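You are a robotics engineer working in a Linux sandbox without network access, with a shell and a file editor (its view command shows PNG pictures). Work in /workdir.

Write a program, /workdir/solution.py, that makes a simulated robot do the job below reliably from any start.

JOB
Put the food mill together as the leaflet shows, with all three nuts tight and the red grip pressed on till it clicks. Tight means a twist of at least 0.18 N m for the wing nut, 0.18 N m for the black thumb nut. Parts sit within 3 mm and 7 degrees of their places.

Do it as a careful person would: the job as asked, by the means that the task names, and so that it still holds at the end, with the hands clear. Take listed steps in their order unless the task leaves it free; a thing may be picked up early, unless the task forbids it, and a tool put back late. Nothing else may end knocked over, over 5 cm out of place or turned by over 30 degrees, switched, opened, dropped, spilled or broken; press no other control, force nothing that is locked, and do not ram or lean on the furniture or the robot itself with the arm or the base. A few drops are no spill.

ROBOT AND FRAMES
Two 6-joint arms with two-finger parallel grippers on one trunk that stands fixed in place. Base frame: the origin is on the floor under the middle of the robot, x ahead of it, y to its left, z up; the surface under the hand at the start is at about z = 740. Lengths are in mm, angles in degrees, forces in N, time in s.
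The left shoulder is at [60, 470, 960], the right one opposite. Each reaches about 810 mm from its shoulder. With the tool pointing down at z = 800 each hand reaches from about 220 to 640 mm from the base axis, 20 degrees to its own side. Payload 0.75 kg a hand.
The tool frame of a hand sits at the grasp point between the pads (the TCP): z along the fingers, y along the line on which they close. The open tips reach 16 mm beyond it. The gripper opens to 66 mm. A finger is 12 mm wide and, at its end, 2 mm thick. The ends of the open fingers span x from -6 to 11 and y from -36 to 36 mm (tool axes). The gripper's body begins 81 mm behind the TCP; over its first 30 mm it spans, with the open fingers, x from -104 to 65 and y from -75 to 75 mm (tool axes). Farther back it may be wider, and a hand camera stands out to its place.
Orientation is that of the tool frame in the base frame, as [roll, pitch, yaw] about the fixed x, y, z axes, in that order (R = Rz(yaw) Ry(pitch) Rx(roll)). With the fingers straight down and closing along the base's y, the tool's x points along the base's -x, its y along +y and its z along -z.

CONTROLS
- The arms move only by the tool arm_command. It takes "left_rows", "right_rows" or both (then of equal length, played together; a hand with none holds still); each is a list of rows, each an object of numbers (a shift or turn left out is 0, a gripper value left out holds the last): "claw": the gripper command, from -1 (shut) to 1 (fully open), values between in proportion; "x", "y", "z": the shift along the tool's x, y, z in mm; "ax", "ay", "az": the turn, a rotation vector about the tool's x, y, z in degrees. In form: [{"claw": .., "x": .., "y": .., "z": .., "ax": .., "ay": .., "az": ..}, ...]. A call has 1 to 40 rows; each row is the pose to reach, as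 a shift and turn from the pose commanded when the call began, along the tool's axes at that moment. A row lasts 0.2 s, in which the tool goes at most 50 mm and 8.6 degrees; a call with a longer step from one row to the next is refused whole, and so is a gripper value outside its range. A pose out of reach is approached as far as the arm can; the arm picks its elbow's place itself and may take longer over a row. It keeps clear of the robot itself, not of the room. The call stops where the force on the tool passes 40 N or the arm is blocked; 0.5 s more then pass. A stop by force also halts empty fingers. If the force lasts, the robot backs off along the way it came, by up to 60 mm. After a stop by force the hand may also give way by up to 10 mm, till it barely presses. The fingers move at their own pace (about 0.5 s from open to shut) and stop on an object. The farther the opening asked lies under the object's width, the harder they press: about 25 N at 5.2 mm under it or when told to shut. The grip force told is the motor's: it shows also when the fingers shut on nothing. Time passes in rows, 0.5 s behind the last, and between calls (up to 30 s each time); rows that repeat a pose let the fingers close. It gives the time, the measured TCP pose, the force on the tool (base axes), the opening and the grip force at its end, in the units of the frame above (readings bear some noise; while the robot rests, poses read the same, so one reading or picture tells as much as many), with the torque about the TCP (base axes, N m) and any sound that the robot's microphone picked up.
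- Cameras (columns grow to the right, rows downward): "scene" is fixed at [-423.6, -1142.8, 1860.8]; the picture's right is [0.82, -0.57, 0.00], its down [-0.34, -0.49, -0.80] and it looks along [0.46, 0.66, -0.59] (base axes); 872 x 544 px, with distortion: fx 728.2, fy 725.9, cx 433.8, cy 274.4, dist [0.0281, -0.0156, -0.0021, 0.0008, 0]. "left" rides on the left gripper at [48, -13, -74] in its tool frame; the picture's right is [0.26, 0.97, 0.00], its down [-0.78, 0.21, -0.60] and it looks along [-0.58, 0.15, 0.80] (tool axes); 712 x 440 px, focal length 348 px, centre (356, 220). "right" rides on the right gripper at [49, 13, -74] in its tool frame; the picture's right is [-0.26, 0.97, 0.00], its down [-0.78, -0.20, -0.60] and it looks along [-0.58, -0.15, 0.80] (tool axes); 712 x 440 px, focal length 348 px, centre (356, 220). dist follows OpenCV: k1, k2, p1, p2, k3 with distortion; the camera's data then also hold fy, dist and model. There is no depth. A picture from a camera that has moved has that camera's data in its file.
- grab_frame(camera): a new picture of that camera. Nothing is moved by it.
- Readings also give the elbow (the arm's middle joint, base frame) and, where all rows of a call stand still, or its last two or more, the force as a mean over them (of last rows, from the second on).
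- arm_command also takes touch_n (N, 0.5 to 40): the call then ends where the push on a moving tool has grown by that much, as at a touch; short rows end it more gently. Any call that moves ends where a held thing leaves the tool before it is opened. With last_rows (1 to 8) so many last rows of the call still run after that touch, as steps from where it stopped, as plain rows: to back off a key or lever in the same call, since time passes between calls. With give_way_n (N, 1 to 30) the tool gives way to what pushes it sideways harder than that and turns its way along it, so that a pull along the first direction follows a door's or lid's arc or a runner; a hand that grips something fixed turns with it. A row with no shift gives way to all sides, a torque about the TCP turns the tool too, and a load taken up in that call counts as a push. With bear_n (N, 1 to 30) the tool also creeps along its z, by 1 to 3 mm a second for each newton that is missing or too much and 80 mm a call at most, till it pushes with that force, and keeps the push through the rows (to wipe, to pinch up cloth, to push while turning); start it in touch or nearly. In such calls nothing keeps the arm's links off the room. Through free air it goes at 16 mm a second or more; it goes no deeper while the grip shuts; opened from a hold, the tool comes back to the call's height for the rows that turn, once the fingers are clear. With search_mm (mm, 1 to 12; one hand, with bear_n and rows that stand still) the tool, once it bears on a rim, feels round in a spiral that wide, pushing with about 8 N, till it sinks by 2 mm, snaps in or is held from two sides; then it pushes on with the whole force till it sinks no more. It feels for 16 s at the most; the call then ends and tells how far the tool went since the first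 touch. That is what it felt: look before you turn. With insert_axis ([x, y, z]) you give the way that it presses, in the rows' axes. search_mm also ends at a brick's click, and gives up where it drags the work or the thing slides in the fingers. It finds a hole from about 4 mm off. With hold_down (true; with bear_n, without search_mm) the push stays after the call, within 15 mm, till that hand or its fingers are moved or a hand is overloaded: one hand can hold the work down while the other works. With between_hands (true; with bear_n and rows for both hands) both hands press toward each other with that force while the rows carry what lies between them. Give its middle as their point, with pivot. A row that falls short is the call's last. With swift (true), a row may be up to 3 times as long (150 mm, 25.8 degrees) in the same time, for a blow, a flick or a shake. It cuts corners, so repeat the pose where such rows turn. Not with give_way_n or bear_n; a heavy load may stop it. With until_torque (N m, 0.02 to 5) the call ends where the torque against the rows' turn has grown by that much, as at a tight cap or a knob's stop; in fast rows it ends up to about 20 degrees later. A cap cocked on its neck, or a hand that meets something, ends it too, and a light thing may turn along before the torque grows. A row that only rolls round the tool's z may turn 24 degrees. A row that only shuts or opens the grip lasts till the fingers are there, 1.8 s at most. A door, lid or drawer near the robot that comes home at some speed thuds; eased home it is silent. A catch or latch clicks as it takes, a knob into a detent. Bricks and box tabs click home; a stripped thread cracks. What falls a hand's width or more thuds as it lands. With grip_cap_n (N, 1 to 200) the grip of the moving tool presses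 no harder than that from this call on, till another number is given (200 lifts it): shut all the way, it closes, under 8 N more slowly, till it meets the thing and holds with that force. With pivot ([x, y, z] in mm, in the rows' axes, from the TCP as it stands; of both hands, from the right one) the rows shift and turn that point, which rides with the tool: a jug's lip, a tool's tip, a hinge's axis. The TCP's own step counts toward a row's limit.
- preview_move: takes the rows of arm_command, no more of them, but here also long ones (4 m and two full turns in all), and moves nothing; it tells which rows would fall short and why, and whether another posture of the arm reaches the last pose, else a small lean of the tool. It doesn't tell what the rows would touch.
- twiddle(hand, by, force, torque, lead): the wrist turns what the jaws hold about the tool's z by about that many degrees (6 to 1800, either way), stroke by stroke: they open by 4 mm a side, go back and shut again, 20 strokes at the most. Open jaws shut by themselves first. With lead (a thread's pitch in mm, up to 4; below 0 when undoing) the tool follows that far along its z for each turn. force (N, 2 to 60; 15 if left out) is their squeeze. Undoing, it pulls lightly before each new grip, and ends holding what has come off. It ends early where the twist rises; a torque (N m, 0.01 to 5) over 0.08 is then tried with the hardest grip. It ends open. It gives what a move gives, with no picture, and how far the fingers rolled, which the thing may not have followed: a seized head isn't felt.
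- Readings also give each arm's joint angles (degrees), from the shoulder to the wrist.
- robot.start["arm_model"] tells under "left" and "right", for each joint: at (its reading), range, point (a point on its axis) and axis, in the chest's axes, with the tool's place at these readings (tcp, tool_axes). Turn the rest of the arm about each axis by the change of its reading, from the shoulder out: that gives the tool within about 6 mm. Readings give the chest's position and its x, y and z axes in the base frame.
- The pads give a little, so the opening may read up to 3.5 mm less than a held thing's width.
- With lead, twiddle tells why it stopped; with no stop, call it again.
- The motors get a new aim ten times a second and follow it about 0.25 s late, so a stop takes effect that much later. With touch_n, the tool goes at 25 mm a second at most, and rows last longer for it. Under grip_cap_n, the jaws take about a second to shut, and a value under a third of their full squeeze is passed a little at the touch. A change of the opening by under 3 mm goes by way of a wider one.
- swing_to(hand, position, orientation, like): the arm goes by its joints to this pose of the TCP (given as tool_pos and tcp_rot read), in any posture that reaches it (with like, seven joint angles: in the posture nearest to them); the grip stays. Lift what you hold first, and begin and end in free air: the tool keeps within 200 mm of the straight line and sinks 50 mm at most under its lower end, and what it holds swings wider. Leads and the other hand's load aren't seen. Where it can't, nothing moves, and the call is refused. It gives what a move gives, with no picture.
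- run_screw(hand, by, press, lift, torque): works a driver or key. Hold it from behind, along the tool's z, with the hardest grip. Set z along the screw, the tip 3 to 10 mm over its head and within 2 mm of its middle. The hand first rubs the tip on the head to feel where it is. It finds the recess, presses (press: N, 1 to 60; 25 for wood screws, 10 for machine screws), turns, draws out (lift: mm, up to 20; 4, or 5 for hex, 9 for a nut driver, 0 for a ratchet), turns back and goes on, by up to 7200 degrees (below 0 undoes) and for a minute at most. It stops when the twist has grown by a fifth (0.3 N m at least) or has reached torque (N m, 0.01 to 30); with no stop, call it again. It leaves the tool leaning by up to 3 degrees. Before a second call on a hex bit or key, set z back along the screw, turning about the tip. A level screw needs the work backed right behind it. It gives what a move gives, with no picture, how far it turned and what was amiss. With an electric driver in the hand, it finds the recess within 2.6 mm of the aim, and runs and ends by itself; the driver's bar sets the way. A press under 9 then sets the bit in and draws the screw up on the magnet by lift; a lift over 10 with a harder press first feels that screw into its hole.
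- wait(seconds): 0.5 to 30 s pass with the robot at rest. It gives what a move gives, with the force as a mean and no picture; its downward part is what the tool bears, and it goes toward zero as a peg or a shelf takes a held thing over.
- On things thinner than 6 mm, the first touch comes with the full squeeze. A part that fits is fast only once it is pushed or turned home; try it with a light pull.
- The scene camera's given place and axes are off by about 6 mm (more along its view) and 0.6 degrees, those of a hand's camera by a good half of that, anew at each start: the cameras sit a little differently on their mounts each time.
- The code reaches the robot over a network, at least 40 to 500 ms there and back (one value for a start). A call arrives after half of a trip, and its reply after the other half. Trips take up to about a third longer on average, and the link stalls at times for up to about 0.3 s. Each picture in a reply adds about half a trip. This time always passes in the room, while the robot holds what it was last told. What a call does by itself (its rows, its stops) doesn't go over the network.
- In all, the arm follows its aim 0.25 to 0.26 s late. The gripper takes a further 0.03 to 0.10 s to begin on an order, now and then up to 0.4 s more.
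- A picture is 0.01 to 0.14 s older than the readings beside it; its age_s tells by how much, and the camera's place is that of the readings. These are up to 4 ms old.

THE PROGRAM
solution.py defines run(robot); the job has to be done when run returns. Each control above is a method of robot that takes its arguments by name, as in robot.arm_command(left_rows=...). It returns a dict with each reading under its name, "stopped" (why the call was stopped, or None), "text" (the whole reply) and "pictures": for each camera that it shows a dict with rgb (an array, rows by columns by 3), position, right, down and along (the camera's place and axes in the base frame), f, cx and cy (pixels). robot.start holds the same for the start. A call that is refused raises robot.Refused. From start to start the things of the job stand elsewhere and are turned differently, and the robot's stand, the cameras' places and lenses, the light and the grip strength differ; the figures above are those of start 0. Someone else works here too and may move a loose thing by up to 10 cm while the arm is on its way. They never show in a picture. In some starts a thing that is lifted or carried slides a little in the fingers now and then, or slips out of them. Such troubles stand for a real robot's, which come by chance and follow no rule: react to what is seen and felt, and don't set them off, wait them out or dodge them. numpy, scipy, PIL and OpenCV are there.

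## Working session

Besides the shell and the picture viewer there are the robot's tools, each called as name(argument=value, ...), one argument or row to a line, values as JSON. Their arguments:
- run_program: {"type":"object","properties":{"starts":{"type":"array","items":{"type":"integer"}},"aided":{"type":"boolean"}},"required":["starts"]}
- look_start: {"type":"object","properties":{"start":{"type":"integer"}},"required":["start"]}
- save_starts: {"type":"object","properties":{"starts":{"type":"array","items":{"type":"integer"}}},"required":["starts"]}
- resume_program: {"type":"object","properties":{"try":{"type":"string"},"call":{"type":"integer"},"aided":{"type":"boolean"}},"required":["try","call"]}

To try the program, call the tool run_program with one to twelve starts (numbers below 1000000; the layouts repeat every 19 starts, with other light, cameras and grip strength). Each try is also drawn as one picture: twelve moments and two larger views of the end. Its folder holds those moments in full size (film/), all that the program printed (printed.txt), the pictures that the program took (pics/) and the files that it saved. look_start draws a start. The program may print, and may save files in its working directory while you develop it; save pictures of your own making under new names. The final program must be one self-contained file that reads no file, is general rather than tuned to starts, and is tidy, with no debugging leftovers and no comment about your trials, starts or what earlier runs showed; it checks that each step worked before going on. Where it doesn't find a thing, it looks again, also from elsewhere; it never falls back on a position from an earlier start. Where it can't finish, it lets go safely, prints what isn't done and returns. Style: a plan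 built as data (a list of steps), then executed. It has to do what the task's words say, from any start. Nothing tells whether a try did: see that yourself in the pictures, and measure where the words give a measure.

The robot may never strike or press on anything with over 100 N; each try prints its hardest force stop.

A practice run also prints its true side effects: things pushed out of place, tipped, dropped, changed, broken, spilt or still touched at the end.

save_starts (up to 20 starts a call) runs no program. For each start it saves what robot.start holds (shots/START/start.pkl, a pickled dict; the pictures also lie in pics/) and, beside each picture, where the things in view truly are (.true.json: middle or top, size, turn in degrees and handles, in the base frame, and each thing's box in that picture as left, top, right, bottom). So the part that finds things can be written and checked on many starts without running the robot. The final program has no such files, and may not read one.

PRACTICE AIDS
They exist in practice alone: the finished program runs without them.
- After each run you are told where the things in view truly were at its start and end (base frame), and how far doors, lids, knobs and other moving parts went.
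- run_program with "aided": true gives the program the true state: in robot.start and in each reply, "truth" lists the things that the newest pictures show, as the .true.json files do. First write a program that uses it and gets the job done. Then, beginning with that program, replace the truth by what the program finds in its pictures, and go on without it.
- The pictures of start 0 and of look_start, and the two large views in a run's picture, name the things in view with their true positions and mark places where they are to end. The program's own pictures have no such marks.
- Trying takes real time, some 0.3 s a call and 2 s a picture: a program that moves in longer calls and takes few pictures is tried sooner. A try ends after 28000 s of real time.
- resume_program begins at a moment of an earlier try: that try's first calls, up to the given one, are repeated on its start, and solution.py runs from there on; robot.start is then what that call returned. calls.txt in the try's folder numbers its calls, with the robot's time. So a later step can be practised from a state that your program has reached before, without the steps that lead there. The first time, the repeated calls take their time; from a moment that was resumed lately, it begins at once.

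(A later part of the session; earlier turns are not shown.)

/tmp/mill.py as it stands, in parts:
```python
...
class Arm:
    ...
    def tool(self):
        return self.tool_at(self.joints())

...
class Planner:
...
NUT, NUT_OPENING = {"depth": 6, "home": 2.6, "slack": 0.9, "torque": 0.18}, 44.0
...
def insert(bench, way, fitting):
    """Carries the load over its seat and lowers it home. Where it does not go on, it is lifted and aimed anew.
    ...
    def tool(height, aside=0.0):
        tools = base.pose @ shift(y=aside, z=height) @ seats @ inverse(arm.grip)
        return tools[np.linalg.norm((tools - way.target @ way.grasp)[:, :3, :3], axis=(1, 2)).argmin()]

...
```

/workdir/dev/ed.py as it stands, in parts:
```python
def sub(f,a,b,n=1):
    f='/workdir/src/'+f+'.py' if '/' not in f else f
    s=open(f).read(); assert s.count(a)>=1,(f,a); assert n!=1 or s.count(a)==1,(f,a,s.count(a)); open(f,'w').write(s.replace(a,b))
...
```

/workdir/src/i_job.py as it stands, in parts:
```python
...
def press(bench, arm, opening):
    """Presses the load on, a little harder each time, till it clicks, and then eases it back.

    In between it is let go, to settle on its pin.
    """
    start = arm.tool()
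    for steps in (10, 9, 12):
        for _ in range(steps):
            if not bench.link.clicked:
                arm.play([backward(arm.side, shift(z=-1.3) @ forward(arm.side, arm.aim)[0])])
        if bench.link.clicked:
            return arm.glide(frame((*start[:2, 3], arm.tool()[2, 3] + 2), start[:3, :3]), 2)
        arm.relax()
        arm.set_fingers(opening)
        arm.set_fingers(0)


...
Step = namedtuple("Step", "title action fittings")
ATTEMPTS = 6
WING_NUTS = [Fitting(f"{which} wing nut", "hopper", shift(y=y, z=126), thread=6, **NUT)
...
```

```bash
cd /workdir && python - <<'E'
import sys; sys.path.insert(0,'dev')
from ed import *
sub('i_job','arm.tool()[2, 3] + 2), start[:3, :3]), 2)','arm.tool()[2, 3] + 4.5), start[:3, :3]), 2)')
sub('i_job','ATTEMPTS = 6','ATTEMPTS = 8')
E
cat dev/build.py; cat src/a_geometry.py; sed -n 1,95p src/b_shapes.py
```

```text
# build.py [final] | [last=N] [resume=RUN:STEP] [attempts=N]
import glob,sys,pickle
A=dict((a.split('=')+[''])[:2] for a in sys.argv[1:])
s=''.join(open(f).read() for f in sorted(glob.glob('/workdir/src/*.py')))
if 'final' not in A:
    t=open('/workdir/dev/trace.py').read()
    if 'last' in A: t=t.replace('LAST = 99','LAST = '+A['last'])
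    if 'attempts' in A: t+='ATTEMPTS = '+A['attempts']+'\n'
    if 'resume' in A:
        r,k=A['resume'].split(':'); t=t.replace('RESUME = None',f'RESUME = ({r!r}, {k})')
        print('call',pickle.load(open(f'/workdir/runs/{r}/state{k}.pkl','rb'))['n'])
    s+=t
compile(s,'solution.py','exec'); open('/workdir/solution.py','w').write(s)
"""Puts the food mill together.

The parts are found by fitting their outlines to the pictures of the two hand cameras. The same
fits calibrate the arms, whose readings are some degrees off. PLAN, at the end, lists the steps.
"""
import re
from collections import namedtuple
from dataclasses import dataclass
from functools import cache, cached_property
from itertools import product

import cv2
import numpy as np
from scipy.ndimage import gaussian_filter
from scipy.optimize import least_squares
from scipy.spatial import ConvexHull
from scipy.spatial.distance import cdist
from scipy.spatial.transform import Rotation

TABLE_Z = 740.0
SIDES = {"left": 1, "right": -1}
X, Y, Z = np.eye(3)


class Trouble(Exception):
    """A step, or one attempt at it, did not work."""


class Slipped(Trouble):
    """What a hand held has left it."""


# ---------------------------------------------------------------- poses (4 x 4 matrices; mm)

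def unit(v):
    return v / np.maximum(np.linalg.norm(v, axis=-1, keepdims=True), 1e-12)


def rotation(vector):
    return cv2.Rodrigues(np.asarray(vector, float))[0]


def rotation_vector(matrix):
    return Rotation.from_matrix(matrix[:3, :3]).as_rotvec()


def frame(place=(0, 0, 0), axes=None):
    pose = np.eye(4)
    pose[:3, 3] = place
    if axes is not None:
        pose[:3, :3] = axes
    return pose


def shift(x=0.0, y=0.0, z=0.0):
    return frame((x, y, z))


def turn(axis, degrees):
    return frame(axes=rotation(axis * np.radians(degrees)))


def inverse(pose):
    return np.linalg.inv(pose)


def apply(pose, points):
    return np.asarray(points, float) @ pose[:3, :3].T + pose[:3, 3]


def carried(poses, points):
    """The points, placed by each of a stack of poses."""
    return points @ poses[..., :3, :3].swapaxes(-1, -2) + poses[..., None, :3, 3]


def nudged(pose, step):
    """The pose shifted by step[:3] and turned about its own origin by step[3:] (outer axes)."""
    return frame(pose[:3, 3] + step[:3], rotation(step[3:]) @ pose[:3, :3])


def difference(pose, start):
    return np.r_[pose[:3, 3] - start[:3, 3], rotation_vector(pose[:3, :3] @ start[:3, :3].T)]


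def lever(arm):
    """Carries a small shift and turn over to a point that lies `arm` farther on."""
    matrix = np.eye(6)
    matrix[:3, 3:] = np.cross(arm, np.eye(3))
    return matrix


def spread(mm, degrees):
    return np.r_[np.broadcast_to(mm, 3), np.radians(np.broadcast_to(degrees, 3))]


def angle_between(a, b):
    return np.degrees(np.arccos(np.clip(unit(a) @ unit(b), -1, 1)))


def tilt(pose):
    return angle_between(pose[:3, 2], Z)


def heading(vector):
    return np.degrees(np.arctan2(vector[1], vector[0]))


def wrapped(degrees, period=360):
    return (degrees + period / 2) % period - period / 2


def levelled(pose):
    """The pose stood upright by the shortest turn."""
    axis = unit(np.cross(pose[:3, 2], Z) + 1e-9 * X)
    return nudged(pose, np.r_[0, 0, 0, axis * np.radians(tilt(pose))])


@cache
def spins(step):
    return np.array([turn(Z, yaw) for yaw in range(0, 360, step)])


DOWN = turn(Y, 180)


def pointing(yaw, pitch=0.0):
    """Tool axes: fingers down, then leaning by pitch towards yaw, with the camera behind them."""
    return turn(Z, yaw) @ turn(Y, -pitch) @ DOWN


# ---------------------------------------------------------------- the arms' kinematics

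ELBOW_OFFSET, UPPER_ARM, FOREARM, HAND = 59.55, 300.0, 300.0, 199.8
JOINT_RANGE = np.radians([[-170, -100, 35, -168, 13, -172], [170, 67, 170, 168, 122, 172]])
EASY_RANGE = np.radians([[-150, -85, 52, -130, 30, -150], [150, 55, 150, 130, 110, 150]])


def shoulder(side):
    return np.array([60.0, 470.0 * side, 960.0])


def forward(side, q):
    """The tool's pose, and a point on and the axis of each joint."""
    links = ((0, 0, 0), (0, 0, 0), (ELBOW_OFFSET, 0, UPPER_ARM), (0, 0, 0), (0, 0, FOREARM), (0, 0, 0))
    place, axes, points, directions = shoulder(side), np.eye(3), [], []
    for link, axis, angle in zip(links, (-side * Z, Y, Y, -side * Z, Y, -side * Z), q):
        place = place + axes @ link
        points.append(place)
        directions.append(axes @ axis)
        axes = axes @ rotation(axis * angle)
    return frame(place + HAND * axes[:, 2], axes), np.array(points), np.array(directions)


def backward(side, tool):
    """Joint angles (elbow up) for a pose of the tool, or for a stack of poses; the nearest if out of reach."""
    x, y, z = np.moveaxis(tool[..., :3, 3] - HAND * tool[..., :3, 2] - shoulder(side), -1, 0)
    upper, crook = np.hypot(ELBOW_OFFSET, UPPER_ARM), np.arctan2(ELBOW_OFFSET, UPPER_ARM)
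    bend = np.arccos(np.clip((x * x + y * y + z * z - upper ** 2 - FOREARM ** 2) / (2 * upper * FOREARM), -1, 1))
    swing = np.arctan2(y, x)
    slope = np.arctan2(np.hypot(x, y), z) - np.arctan2(FOREARM * np.sin(bend), upper + FOREARM * np.cos(bend)) + bend
    x, y, z = np.moveaxis(tool[..., :3, :3], (-2, -1), (0, 1))
    out, across = x * np.cos(swing) + y * np.sin(swing), y * np.cos(swing) - x * np.sin(swing)
    under, along = out * np.cos(slope) - z * np.sin(slope), out * np.sin(slope) + z * np.cos(slope)
    return np.stack([-side * swing, slope - bend - crook, bend + crook, -side * np.arctan2(across[2], under[2]),
                     np.arccos(np.clip(along[2], -1, 1)), -side * np.arctan2(along[1], -along[0])], -1)


def jacobian(place, points, directions):
    return np.vstack([np.cross(directions, place - points).T, directions.T])


def weight_torques(tool, points, directions):
    """Roughly what the arm's own weight asks of each joint (N m)."""
    masses = ((2, 0.8, (points[1] + points[2]) / 2), (3, 0.8, (points[2] + points[4]) / 2),
              (6, 1.0, points[4] + 80 * tool[:3, 2]))
    return sum((np.arange(6) < upto) * -9.81e-3 * kg * jacobian(at, points, directions)[2] for upto, kg, at in masses)


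# ---------------------------------------------------------------- shapes

def ring(radius, z, count=32, at=(0, 0)):
    angles = (np.arange(count) + 0.5) * 2 * np.pi / count
    radius *= 1 + np.pi ** 2 / (3 * count ** 2)
    return np.c_[at[0] + radius * np.cos(angles), at[1] + radius * np.sin(angles), np.full(count, float(z))]


def lathe(*profile, count=24, at=(0, 0)):
    return np.vstack([ring(radius, z, count, at) for radius, z in profile])


def prism(corners, low, high):
    return np.array([(x, y, z) for z in (low, high) for x, y in corners], float)


def block(x0, x1, y0, y1, z0, z1):
    return prism([(x0, y0), (x1, y0), (x1, y1), (x0, y1)], z0, z1)


def arc(x, y, radius, start, end, count):
    return [(x + radius * np.cos(a), y + radius * np.sin(a)) for a in np.radians(np.linspace(start, end, count))]


def rod(start, end, radius):
    start, end = np.array(start, float), np.array(end, float)
    across = np.linalg.svd([end - start])[2][1:]
    rim = ring(radius, 0, 8)[:, :2] @ across
    return np.vstack([start + rim, end + rim])


def closed(points):
    return np.vstack([points, points[:1]])


Solid = namedtuple("Solid", "corners planes")


class Shape:
    """Convex solids, with points along their edges and along lines on their upper faces.

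    `holes` are lines on the underside. `masses` hide and collide like the solids but have no edges
    worth fitting. Without `creases` only the contour of the solids counts.
    """

    def __init__(self, solids=(), lines=(), masses=(), holes=(), spacing=1.5, creases=True):
        self.solids, edges = [], []
        for number, corners in enumerate([*solids, *masses]):
            hull = ConvexHull(corners)
            planes = hull.equations
            distinct = np.unique(planes.round(4) + 0.0, axis=0, return_index=True)[1]
            self.solids.append(Solid(corners, planes[distinct]))
            for face, neighbours in enumerate(hull.neighbors):
                for corner, other in enumerate(neighbours):
                    if other > face and planes[face, :3] @ planes[other, :3] < 0.9999:
                        ends = corners[np.delete(hull.simplices[face], corner)]
                        edges.append([*ends.ravel(), *planes[face, :3], *planes[other, :3], number < len(solids)])
        edges += [[*a, *b, *face, *face, 2] for face, group in ((Z, lines), (-Z, holes))
                  for line in group for a, b in zip(line[:-1], line[1:])]
        edges = np.array(edges, float)
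        counts = np.ceil(np.linalg.norm(edges[:, 3:6] - edges[:, :3], axis=1) / spacing).astype(int)
        rows = np.repeat(edges, counts, axis=0)
        steps = (rows[:, 3:6] - rows[:, :3]) / np.repeat(counts, counts)[:, None]
        points = rows[:, :3] + steps * (np.concatenate([np.arange(n) for n in counts]) + 0.5)[:, None]
        self.cloud = points[np.unique(np.round(points / (2 * spacing)), axis=0, return_index=True)[1]]
        self.corners = np.vstack([solid.corners for solid in self.solids])
        self.middles = np.array([solid.corners.mean(0) for solid in self.solids])
        self.radii = np.array([cdist([middle], solid.corners).max() for middle, solid in zip(self.middles, self.solids)])
        self.half = np.ptp(self.corners, axis=0) / 2
        self.middle = self.corners.min(0) + self.half
        self.radius = cdist([self.middle], self.corners).max()
        drawn = rows[:, 12] > 0
        self.points, self.steps, self.faces = points[drawn], steps[drawn], (rows[drawn, 6:9], rows[drawn, 9:12])
        self.sharp = creases & ((self.faces[0] * self.faces[1]).sum(1) < 0.8) | (rows[drawn, 12] == 2)

    def hides(self, points, eye, margin):
        """Which of the points the shape, grown by margin, hides from the eye."""
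        rays, offsets = points - eye, self.middles - eye
        lengths, towards = (rays * rays).sum(1), offsets @ rays.T
        along = np.clip(towards / lengths, 0, 1)
        passing = ((offsets * offsets).sum(1)[:, None] + along * (along * lengths - 2 * towards)
                   < (self.radii[:, None] + max(margin, 0)) ** 2)
        covered = np.zeros(len(points), bool)
        for number in np.flatnonzero(passing.any(1)):
            planes, near = self.solids[number].planes, passing[number]
            slope = planes[:, :3] @ rays[near].T + 1e-9
            cut = (margin - planes[:, :3] @ eye - planes[:, 3])[:, None] / slope
            covered[near] |= np.where(slope < 0, cut, 0).max(0) < np.where(slope > 0, cut, 1).min(0).clip(None, 1)
        return covered

    def visible(self, eye):
        """The edge points that show from the eye."""
        front, back = (((eye - self.points) * face).sum(1) > 0 for face in self.faces)
        shown = np.flatnonzero((front != back) | (front & self.sharp))
        return shown[~self.hides(self.points[shown], eye, -0.25)]
```

```bash
cd /workdir && cat src/c_vision.py src/e_survey.py
```

```text
# ---------------------------------------------------------------- pictures

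Outline = namedtuple("Outline", "points pixels normals lengths")
Fit = namedtuple("Fit", "pose share length")
SLOPE_UNIT = 4096


def sampled(image, pixels):
    pixels = pixels.astype(np.float32)
    return cv2.remap(image, pixels[..., 0], pixels[..., 1], cv2.INTER_LINEAR, borderMode=cv2.BORDER_REPLICATE)


def grown(mask, pixels):
    kernel = cv2.getStructuringElement(cv2.MORPH_ELLIPSE, (2 * abs(pixels) + 1,) * 2)
    return (cv2.dilate if pixels > 0 else cv2.erode)(mask.astype(np.uint8), kernel) > 0


class View:
    """A picture of a hand camera, with the arm's readings at that moment."""

    def __init__(self, picture, arm):
        self.rgb, self.arm, self.joints, self.opening = picture["rgb"], arm, arm.joints(), arm.opening
        self.focal, self.centre = picture["f"], np.array([picture["cx"], picture["cy"]]) - 0.5
        if "dist" in picture:
            old, new = (np.array([[self.focal, 0, self.centre[0]], [0, fy, self.centre[1]], Z])
                        for fy in (picture.get("fy", self.focal), self.focal))
            self.rgb = cv2.undistort(self.rgb, old, np.array(picture["dist"], float), None, new)
        colours = self.colours(0.6)
        self.slopes = [np.int16(cv2.Sobel(colours, -1, *order, scale=SLOPE_UNIT / 8)) for order in ((1, 0), (0, 1))]
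        self.slack = np.zeros(6)
        self.edge_maps = {}
        self.place()

    def colours(self, blur=1.0):
        """Brightness, warmth (red over blue) and the lack of green, all as logarithms."""
        light = cv2.log(cv2.GaussianBlur(self.rgb.astype(np.float32), (0, 0), blur) + 25)
        return cv2.transform(light, np.array([[1 / 3, 1 / 3, 1 / 3], [1, 0, -1], [0.5, -1, 0.5]]))

    @cached_property
    def red(self):
        _, warmth, magenta = cv2.split(self.colours())
        return warmth / 2 + magenta > 0.6

    @cached_property
    def grounds(self):
        """Where the picture shows bare wood, and where a blue board (the floor is blue too, but dark)."""
        brightness, warmth, _ = cv2.split(self.colours())
        wood = (warmth > 0.33) & ~self.red
        level = np.median(brightness[wood]) if wood.any() else 5.3
        return grown(wood, -1), grown((warmth < -0.22) & (brightness - warmth / 2 > level - 0.3), -2)

    @cached_property
    def borders(self):
        wood, board = self.grounds
        return cv2.GaussianBlur(np.uint8(255) * (grown(wood, 4) & grown(board, 5)), (0, 0), 2)

    def place(self):
        """Takes over the arm's newest calibration."""
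        self.tool = nudged(self.arm.tool_at(self.joints), self.slack)
        self.camera = self.tool @ self.arm.mount()
        self.eye = self.camera[:3, 3]
        self.masked = grown(self.silhouette(fingers(self.tool, self.opening)), 3)

    def move(self, change):
        self.slack = difference(change @ self.tool, self.arm.tool_at(self.joints))
        self.place()

    def project(self, points):
        local = (points - self.eye) @ self.camera[:3, :3]
        return local[..., :2] / np.maximum(local[..., 2:], 2) * self.focal + self.centre

    def scale(self, point):
        """Pixels to a millimetre at that point."""
        return self.focal / max((point - self.eye) @ self.camera[:3, 2], 50)

    def silhouette(self, things):
        mask = np.zeros(self.rgb.shape[:2], np.uint8)
        for shape, pose in things:
            for solid in shape.solids:
                pixels = self.project(apply(pose, solid.corners)).clip(-8000, 8000)
                cv2.fillConvexPoly(mask, cv2.convexHull(np.rint(pixels * 4).astype(np.int32)), 1, shift=2)
        return mask > 0

    def cover(self, things):
        """Keeps what these things cover out of all further fits."""
        self.masked = self.masked | grown(self.silhouette(things), 2)

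    def shows(self, points, past_fingers=True):
        pixels = np.rint(self.project(points)).astype(int)
        shown = ((pixels > 2) & (pixels < np.array(self.rgb.shape[1::-1]) - 3)).all(-1)
        shown &= (points - self.eye) @ self.camera[:3, 2] > 15
        if past_fingers:
            shown[shown] = ~self.masked[pixels[shown][:, 1], pixels[shown][:, 0]]
        return shown

    def outline(self, shape, pose, others=(), past_fingers=True):
        """The edges of a shape that this picture should show."""
        index = shape.visible(apply(inverse(pose), self.eye))
        index = index[self.shows(apply(pose, shape.points[index]), past_fingers)]
        points = apply(pose, shape.points[index])
        free = ~hidden(points, self.eye, others)
        index, points = index[free], points[free]
        pixels = self.project(points)
        along = self.project(points + shape.steps[index] @ pose[:3, :3].T) - pixels
        return Outline(points, pixels, unit(along)[:, ::-1] * (1, -1), np.linalg.norm(along, axis=1))

    def seek_border(self, outline, reach):
        """For each outline point: how far along its normal a board borders on wood, and how clearly."""
        steps = np.arange(-2.5 * reach, 2.5 * reach, 1.5)
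        clear = sampled(self.borders, outline.pixels[:, None] + steps[:, None] * outline.normals[:, None]) / 255
        best = (clear * np.exp(-steps ** 2 / (2 * reach ** 2))).argmax(1)
        return steps[best], clear[np.arange(len(best)), best]

    def seek_edge(self, outline, reach):
        """For each outline point: how far along its normal the best edge lies, and how clear that is."""
        steps = np.linspace(-1, 1, 2 * int(np.ceil(5 * min(reach, 8) + 2)) + 1) * (2.5 * reach + 1)
        normals = np.float32(outline.normals[:, None] / SLOPE_UNIT)
        pixels = outline.pixels[:, None] + steps[:, None] * outline.normals[:, None]
        dx, dy = (sampled(slope, pixels) for slope in self.slopes)
        across = np.linalg.norm(dx * normals[..., :1] + dy * normals[..., 1:], axis=-1)
        lengthwise = np.linalg.norm(dx * normals[..., 1:] - dy * normals[..., :1], axis=-1)
        strength = np.maximum(across - lengthwise, 0)[:, 1:-1] ** 2
        across = cv2.GaussianBlur(across, (5, 1), 0.9)
        before, here, after = across[:, :-2], across[:, 1:-1], across[:, 2:]
        clear = ((here >= before) & (here > after)) * strength / (strength + (0.025 + 0.004 * reach) ** 2)
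        best = (clear * np.exp(-steps[1:-1] ** 2 / (2 * reach ** 2))).argmax(1)
        at = np.arange(len(best)), best
        fine = (before[at] - after[at]) / np.minimum(before[at] - 2 * here[at] + after[at], -1e-9) / 2
        return steps[best + 1] + fine.clip(-1, 1) * (steps[1] - steps[0]), clear[at]

    def measure(self, outline, origin, reach, by_colour=False):
        """Normal equations for a small move of the outline about origin, with its length and matched length."""
        if len(outline.points) < 3:
            return np.zeros((6, 6)), np.zeros(6), np.zeros(2)
        miss, clear = (self.seek_border if by_colour else self.seek_edge)(outline, reach)
        weight = clear * np.minimum(outline.lengths, 6) / (3 * reach ** 2) / (1 + (miss / (0.6 * reach)) ** 2) ** 2
        local = (outline.points - self.eye) @ self.camera[:3, :3]
        slope = np.c_[outline.normals, -(outline.normals * local[:, :2]).sum(1) / local[:, 2]]
        slope = slope * self.focal / local[:, 2:] @ self.camera[:3, :3].T
        slope = np.hstack([slope, np.cross(outline.points - origin, slope)])
        matched = outline.lengths @ (clear * np.exp(-(miss / np.maximum(1.2, 0.4 * self.focal / local[:, 2])) ** 4))
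        return slope.T @ (slope * weight[:, None]), slope.T @ (weight * miss), np.array([outline.lengths.sum(), matched])

    def edge_map(self, blur):
        """Edge strength by direction, spread by some pixels: for trying many poses quickly."""
        if blur not in self.edge_maps:
            dx, dy = (np.float32(slope) / SLOPE_UNIT for slope in self.slopes)
            xx, xy, yy = (cv2.transform(product, np.ones((1, 3))) for product in (dx * dx, dx * dy, dy * dy))
            maps = []
            for angle in np.arange(8) * np.pi / 4:
                leaning = float(np.cos(angle)) * (xx - yy) + float(2 * np.sin(angle)) * xy
                across, lengthwise = (cv2.sqrt(abs(xx + yy + way * leaning) / 2) for way in (1, -1))
                strength = np.maximum(across - 1.3 * lengthwise, 0) ** 2
                strength = cv2.dilate(np.uint8(255 * strength / (strength + 0.04 ** 2)) * ~self.masked, np.ones((blur, blur)))
                maps.append(cv2.GaussianBlur(strength, (0, 0), blur / 2.5))
            self.edge_maps = {blur: np.array(maps)}
        return self.edge_maps[blur]

    def support(self, outline, shifts, edges):
        """For each shift of the outline: how long it shows, and how much of that lies on the edges of an edge map."""
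        every = slice(None, None, len(outline.points) // 70 + 1)
        bins = np.rint(np.arctan2(outline.normals[every, 1], outline.normals[every, 0]) / (np.pi / 8)).astype(int) % 8
        x, y, depth = (np.float32(self.camera[:3, :3].T @ (outline.points[every] - self.eye).T)[:, None]
                       + np.float32(self.camera[:3, :3].T @ shifts.T)[..., None])
        height, width = self.masked.shape
        scale = np.float32(self.focal) / np.maximum(depth, 2)
        column, row = ((value * scale + np.float32(middle + 0.5)).clip(0, size - 1).astype(np.int32)
                       for value, middle, size in zip((x, y), self.centre, (width, height)))
        found = edges.take(np.int32(bins) * height * width + row * width + column)
        lengths = np.float32(outline.lengths[every] * every.step)
        return np.c_[np.float32(found > 0) @ lengths, np.float32(found) @ lengths / 255]


def hidden(points, eye, others):
    covered = np.zeros(len(points), bool)
    for shape, pose in others:
        back = inverse(pose)
        covered |= shape.hides(apply(back, points), apply(back, eye), 0.5)
    return covered


def in_the_way(view, point, radius, others):
    """Those of the others that may hide a ball of that radius."""
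    ray = view.eye - point

    def distance(middle):
        return np.linalg.norm(point + np.clip((middle - point) @ ray / (ray @ ray), 0, 1) * ray - middle)

    return [(shape, pose) for shape, pose in others if distance(apply(pose, shape.middle)) < radius + shape.radius]


def share(tally):
    """The part of an outline that was found; little is made of a short one."""
    return tally[..., 1] / (tally[..., 0] + 30)


def align(views, shape, pose, doubt, within, others=(), axes=np.eye(3), riders=()):
    """Fits a shape, and the riders that move with it, to the pictures, from a pose that is off by about `within` mm.

    doubt, given along `axes`, tells how freely it may shift and turn about its middle.
    """
    start = centre = pose @ frame(shape.middle)
    members = [(member, inverse(start) @ place) for member, place in [(shape, pose), *riders]]
    covers = [in_the_way(view, start[:3, 3], shape.radius + 3 * within, others) for view in views]
    prior = np.kron(np.eye(2), axes) @ np.diag(doubt ** -2.0) @ np.kron(np.eye(2), axes.T)
    for mm in [*np.geomspace(within, 0.35, 3 + int(2 * np.log(within / 0.35))), 0.35]:
        normal, pull, tally = prior, -prior @ difference(centre, start), np.zeros(2)
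        placed = [(member, centre @ local) for member, local in members]
        for (view, cover), k in product(zip(views, covers), range(len(placed))):
            outline = view.outline(*placed[k], cover + placed[:k] + placed[k + 1:])
            scale = view.scale(outline.points.mean(0)) if len(outline.points) else 1
            matrix, vector, counts = view.measure(outline, centre[:3, 3], max(1.2, mm * scale))
            normal, pull, tally = normal + matrix, pull + vector, tally + counts
        centre = nudged(centre, np.linalg.solve(normal, pull))
    return Fit(centre @ members[0][1], share(tally), tally[0])


def grid(half, step, heights=(0,)):
    line = np.arange(-(half // step), half // step + 1) * step
    return np.array([(x, y, z) for x in line for y in line for z in heights], float)


def scan(views, shape, poses, shifts, step, keep, others=()):
    """The most promising of these poses, each at its best shift. The shifts lie `step` mm apart."""
    scores = np.zeros((len(poses), len(shifts), 2))
    middle = apply(poses[0], shape.middle) + shifts.mean(0)
    for view in views:
        blur = int(np.clip(step * view.scale(middle), 3, 13)) | 1
        cover = [(other, pose) for other, pose in others if hidden(middle + grid(30, 10), view.eye, [(other, pose)]).any()]
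        shown = np.pad(~(view.masked | view.silhouette(cover))[1:-1, 1:-1], 1)
        edges = np.maximum(view.edge_map(blur), 1) * shown
        for score, pose in zip(scores, poses):
            score += view.support(view.outline(shape, pose, past_fingers=False), shifts, edges)
    scores = scores[..., 1] / (scores[..., 0] + 30 + 0.2 * scores[..., 0].max())
    return [frame(shifts[scores[k].argmax()]) @ poses[k] for k in np.argsort(-scores.max(1))[:keep]]


def best_fit(fits, lead=0.0):
    """The best of the fits; the first has a lead over the others."""
    return max(fits, key=lambda fit: fit.share + lead * (fit is fits[0]))


# ---------------------------------------------------------------- calibration

@dataclass(eq=False)
class Thing:
    name: str
    kind: str
    pose: np.ndarray = None       # in the base frame; None while it is not found or is in a hand
    last_seen: np.ndarray = None
    fitted: bool = False          # whether it has its place in the mill

    @property
    def shape(self):
        return SHAPES[self.kind]

    @property
    def middle(self):
        return apply(self.pose, self.shape.middle)


VIEW_DOUBT = spread(0.3, 0.07)
STANDING_DOUBT = spread((100, 100, 0.1), (0.03, 0.03, 30))


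def stood(pose):
    return frame((*pose[:2, 3], TABLE_Z)) @ turn(Z, heading(pose[:3, 0]))


def scenery(things, but=()):
    return [(thing.shape, thing.pose) for thing in things if thing.pose is not None and thing not in but]


def fit_mount(arm, views):
    """Shifts the camera on its mount till the fingers' contour lies round what is dark in all these views."""
    bright = np.percentile([view.rgb.max(2) for view in views], 80, axis=0).astype(np.uint8)
    dark = cv2.threshold(bright, 0, 1, cv2.THRESH_BINARY_INV | cv2.THRESH_OTSU)[1]
    for patch in cv2.findContours(dark, cv2.RETR_EXTERNAL, cv2.CHAIN_APPROX_SIMPLE)[0]:
        cv2.fillConvexPoly(dark, cv2.convexHull(patch), 1)
    outside = cv2.distanceTransform(1 - dark, cv2.DIST_L2, 5) - cv2.distanceTransform(dark, cv2.DIST_L2, 5)
    view = views[0]
    contour = np.vstack([view.outline(*finger, past_fingers=False).points for finger in fingers(view.tool, view.opening)])

    def misses(step):
        return np.r_[sampled(outside, view.project(contour - view.tool[:3, :3] @ step)[None])[0], step / 5]

    arm.errors[18:21] += least_squares(misses, np.zeros(3), lambda step: np.transpose(
        [misses(step + axis / 2) - misses(step - axis / 2) for axis in np.eye(3)]), loss="soft_l1").x
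    for view in views:
        view.place()


def calibrate(arms, views, things, reaches, by_colour=False):
    """Fits the arms' errors and the poses of things that stand on the table to all views at once.

    Returns how well each thing was matched.
    """
    doubts = [ARM_DOUBT] * len(arms) + [STANDING_DOUBT] * len(things) + [VIEW_DOUBT] * len(views)
    ends = np.cumsum([len(doubt) for doubt in doubts])
    slots = {owner: slice(end - len(doubt), end) for owner, doubt, end in zip([*arms, *things, *views], doubts, ends)}
    weights = np.concatenate(doubts) ** -2.0
    for reach in reaches:
        offsets = ([arm.errors for arm in arms] + [difference(thing.pose, stood(thing.pose)) for thing in things]
                   + [view.slack for view in views])
        normal, pull = np.diag(weights), -weights * np.concatenate(offsets)
        tallies = {thing: np.zeros(2) for thing in things}
        for view in views:
            hand, tool = fingers(view.tool, view.opening), view.tool[:3, 3]
            targets = [(None, *finger, [other]) for finger, other in zip(hand, hand[::-1])]
            targets += [(thing, thing.shape, thing.pose, scenery(things, but=[thing])) for thing in things]
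            for thing, shape, pose, cover in targets:
                outline, middle = view.outline(shape, pose, cover, past_fingers=thing is not None), apply(pose, shape.middle)
                rows = np.zeros((6, len(weights)))
                rows[:, slots[view.arm]][:, -6:] = -lever(middle - view.eye) @ np.kron(np.eye(2), view.tool[:3, :3])
                if thing is None:
                    matrix, vector, _ = view.measure(outline, middle, min(reach, 3))
                else:
                    matrix, vector, counts = view.measure(outline, middle, reach, by_colour)
                    tallies[thing] += counts
                    rows[:, slots[thing]] = lever(middle - pose[:3, 3])
                    rows[:, slots[view]] = -lever(middle - tool)
                    rows[:, slots[view.arm]] -= lever(middle - tool) @ view.arm.tool_slopes(view.joints)
                blur = np.linalg.inv(np.eye(6) + matrix * np.r_[[0.12] * 3, [0.15 / shape.radius] * 3] ** 2)
                normal += rows.T @ blur @ matrix @ rows
                pull += rows.T @ blur @ vector
        change = np.linalg.solve(normal, pull)
        for arm in arms:
            arm.errors = arm.errors + change[slots[arm]]
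        for thing in things:
            thing.pose = nudged(thing.pose, change[slots[thing]])
        for view in views:
            view.slack = view.slack + change[slots[view]]
            view.place()
    return [share(tally) for tally in tallies.values()]


# ---------------------------------------------------------------- finding things

CELL = 4.0
CELLS = np.stack(np.meshgrid(np.arange(180, 900, CELL), np.arange(-660, 660, CELL), indexing="ij"), -1)


def over_cells(z):
    return np.dstack([CELLS, np.broadcast_to(z, CELLS.shape[:2])])


def at_cells(values, points):
    index = np.rint((points[..., :2] - CELLS[0, 0]) / CELL).astype(int).clip(0, np.array(values.shape) - 1)
    return values[index[..., 0], index[..., 1]]


def distance_from(marked):
    return CELL * cv2.distanceTransform(np.uint8(~marked), cv2.DIST_L2, 5)


def painted(bodies, values):
    """Over the CELLS: the value of the last of these convex bodies that stands over each."""
    image = np.zeros(CELLS.shape[:2], np.float32)
    for corners, value in zip(bodies, values):
        cv2.fillConvexPoly(image, cv2.convexHull(np.int32(np.rint((corners[:, 1::-1] - CELLS[0, 0, ::-1]) / CELL))), value)
    return image


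def footprint(things):
    return painted([apply(pose, shape.corners) for shape, pose in things], [1] * len(things)) > 0


def heights(things):
    solids = sorted((apply(pose, solid.corners) for shape, pose in things for solid in shape.solids), key=lambda c: c[:, 2].max())
    return painted(solids, [corners[:, 2].max() for corners in solids]).clip(TABLE_Z)


def guess_board(views, side):
    """The place on this side where a board covers most blue and least wood."""
    cells = over_cells(TABLE_Z + BOARD_TOP)
    votes = sum(sampled(np.float32(view.grounds[1] - 0.5 * view.grounds[0]), view.project(cells)) * view.shows(cells) for view in views)
    offsets, found = np.mgrid[-50:51, -50:51].transpose(1, 2, 0) * CELL, []
    for yaw in range(0, 180, 6):
        inside = (abs(offsets @ turn(Z, yaw)[:2, :2]) < (105, 155)).all(-1)
        scores = cv2.filter2D(votes, -1, np.float32(inside), borderType=cv2.BORDER_CONSTANT) * (CELLS[..., 1] * side > 0)
        found.append((scores.max(), yaw, *CELLS.reshape(-1, 2)[scores.argmax()]))
    _, yaw, x, y = max(found)
    return frame((x, y, TABLE_Z)) @ turn(Z, yaw)


RIM = Shape(lines=[closed(ring(radius, RIM_Z, 64)) for radius in (93.3, 98)], masses=[lathe((20, 50), (20, 60))], spacing=5)
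ON_TABLE = spread((20, 20, 0.7), (0.15, 0.15, 10))


def showing(views, point, count, others=()):
    """The views that show what lies round this point, the nearest first."""
    around = point + grid(15, 15)
    views = [view for view in views if (view.shows(around) & ~hidden(around, view.eye, others)).mean() > 0.7]
    return sorted(views, key=lambda view: np.linalg.norm(view.eye - point))[:count]


def find_hopper(views, near, half):
    """The rim gives its place, the red handle its rough heading, and the fittings round the rim the fine one."""
    pose, = scan(views, RIM, [frame((*near, TABLE_Z))], grid(half, 5), 5, 1)
    pose = align(views, RIM, pose, ON_TABLE, 4).pose
    handle = np.linspace((125, 0, 108), (165, 0, 108), 5)
    handles = np.array([apply(pose @ turn(Z, yaw), handle) for yaw in range(0, 360, 2)])
    red = sum((sampled(np.float32(view.red), view.project(handles)) * view.shows(handles)).sum(1) for view in views)
    return fit_hopper(views, pose @ turn(Z, 2 * np.convolve(np.tile(red, 3), np.ones(5), "same")[180:360].argmax()), 4)


def fit_hopper(views, pose, within, others=()):
    shape, doubt = SHAPES["hopper"], spread((3 * within, 3 * within, 0.7), (0.2, 0.2, 1.5))
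    first = align(views, shape, stood(pose), doubt, within, others)
    turned, = scan(views, FITTINGS, [first.pose @ turn(Z, yaw) for yaw in np.arange(-8, 8.1, 0.8)], np.zeros((1, 3)), 1.5, 1, others)
    second = align(views, shape, stood(turned), doubt, 1.2, others)
    return second if second.share > first.share + 0.004 else first


def find_leaflet(views, others):
    poses = [frame((700, 0, TABLE_Z)) @ turn(Z, yaw) for yaw in range(-15, 16, 3)]
    shifts = grid(300, 8)
    found = scan(views, SHAPES["leaflet"], poses, shifts[abs(shifts[:, 0]) < 150], 8, 3, others)
    return max((align(views, SHAPES["leaflet"], pose, ON_TABLE, 8, others) for pose in found), key=lambda fit: fit.share * fit.length)


def ground(points, boards):
    """The height of the table, or of a board, under each point."""
    on_board = sum((abs(apply(inverse(pose), points)[..., :2]) < (105, 155)).all(-1) for _, pose in boards)
    return TABLE_Z + BOARD_TOP * (on_board > 0)


def clutter(views, boards, others):
    """Over the CELLS: how well the views agree that something lies there, and whether any shows it."""
    cells = over_cells(ground(over_cells(TABLE_Z), boards) + 5)
    odds, total = np.zeros((2, *CELLS.shape[:2]))
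    for view in views:
        (brightness, warmth, _), on_board = cv2.split(view.colours()), view.silhouette(boards)
        odd = view.red.copy()
        for area, bare, way in zip((~on_board, on_board), view.grounds, (-1, 1)):
            if (area & bare).sum() > 300:
                odd |= area & ((way * (warmth - np.median(warmth[area & bare])) > 0.27)
                               | (brightness < np.median(brightness[area & bare]) - 0.8))
        edge = grown(on_board, 3) & ~grown(on_board, -5)
        seen = 1 - (grown(view.silhouette(others), 3) | edge & ~grown(grown(odd, -2), 2))
        weight = view.shows(cells) * 1e7 / np.linalg.norm(cells - view.eye, axis=-1) ** 3
        odds += weight * sampled(np.float32(grown(odd, 1) * seen), view.project(cells))
        total += weight * sampled(np.float32(seen), view.project(cells))
    return odds / (total + 0.05), total > 0.1


def table_top(bare, leaflet):
    """The CELLS of the table, but for those under and behind the leaflet."""
    rows, columns = (np.flatnonzero(bare.sum(axis) * CELL > 150) for axis in (1, 0))
    top = np.zeros(bare.shape, bool)
    top[rows[0] + 1:rows[-1], columns[0] + 2:columns[-1] - 1] = True
    local = apply(inverse(leaflet), over_cells(TABLE_Z))
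    return top & ((local[..., 0] < -4) | (abs(local[..., 1]) > 235))
```

```bash
cd /workdir && ls && wc -l src/*
```

```text
data
dev
pics
runs
shots
solution.py
src
src_old
start0
   178 src/a_geometry.py
   218 src/b_shapes.py
   242 src/c_vision.py
   230 src/d_arm.py
   213 src/e_survey.py
   118 src/f_parts.py
   308 src/g_bench.py
   281 src/h_plan.py
   518 src/i_job.py
  2306 total
```

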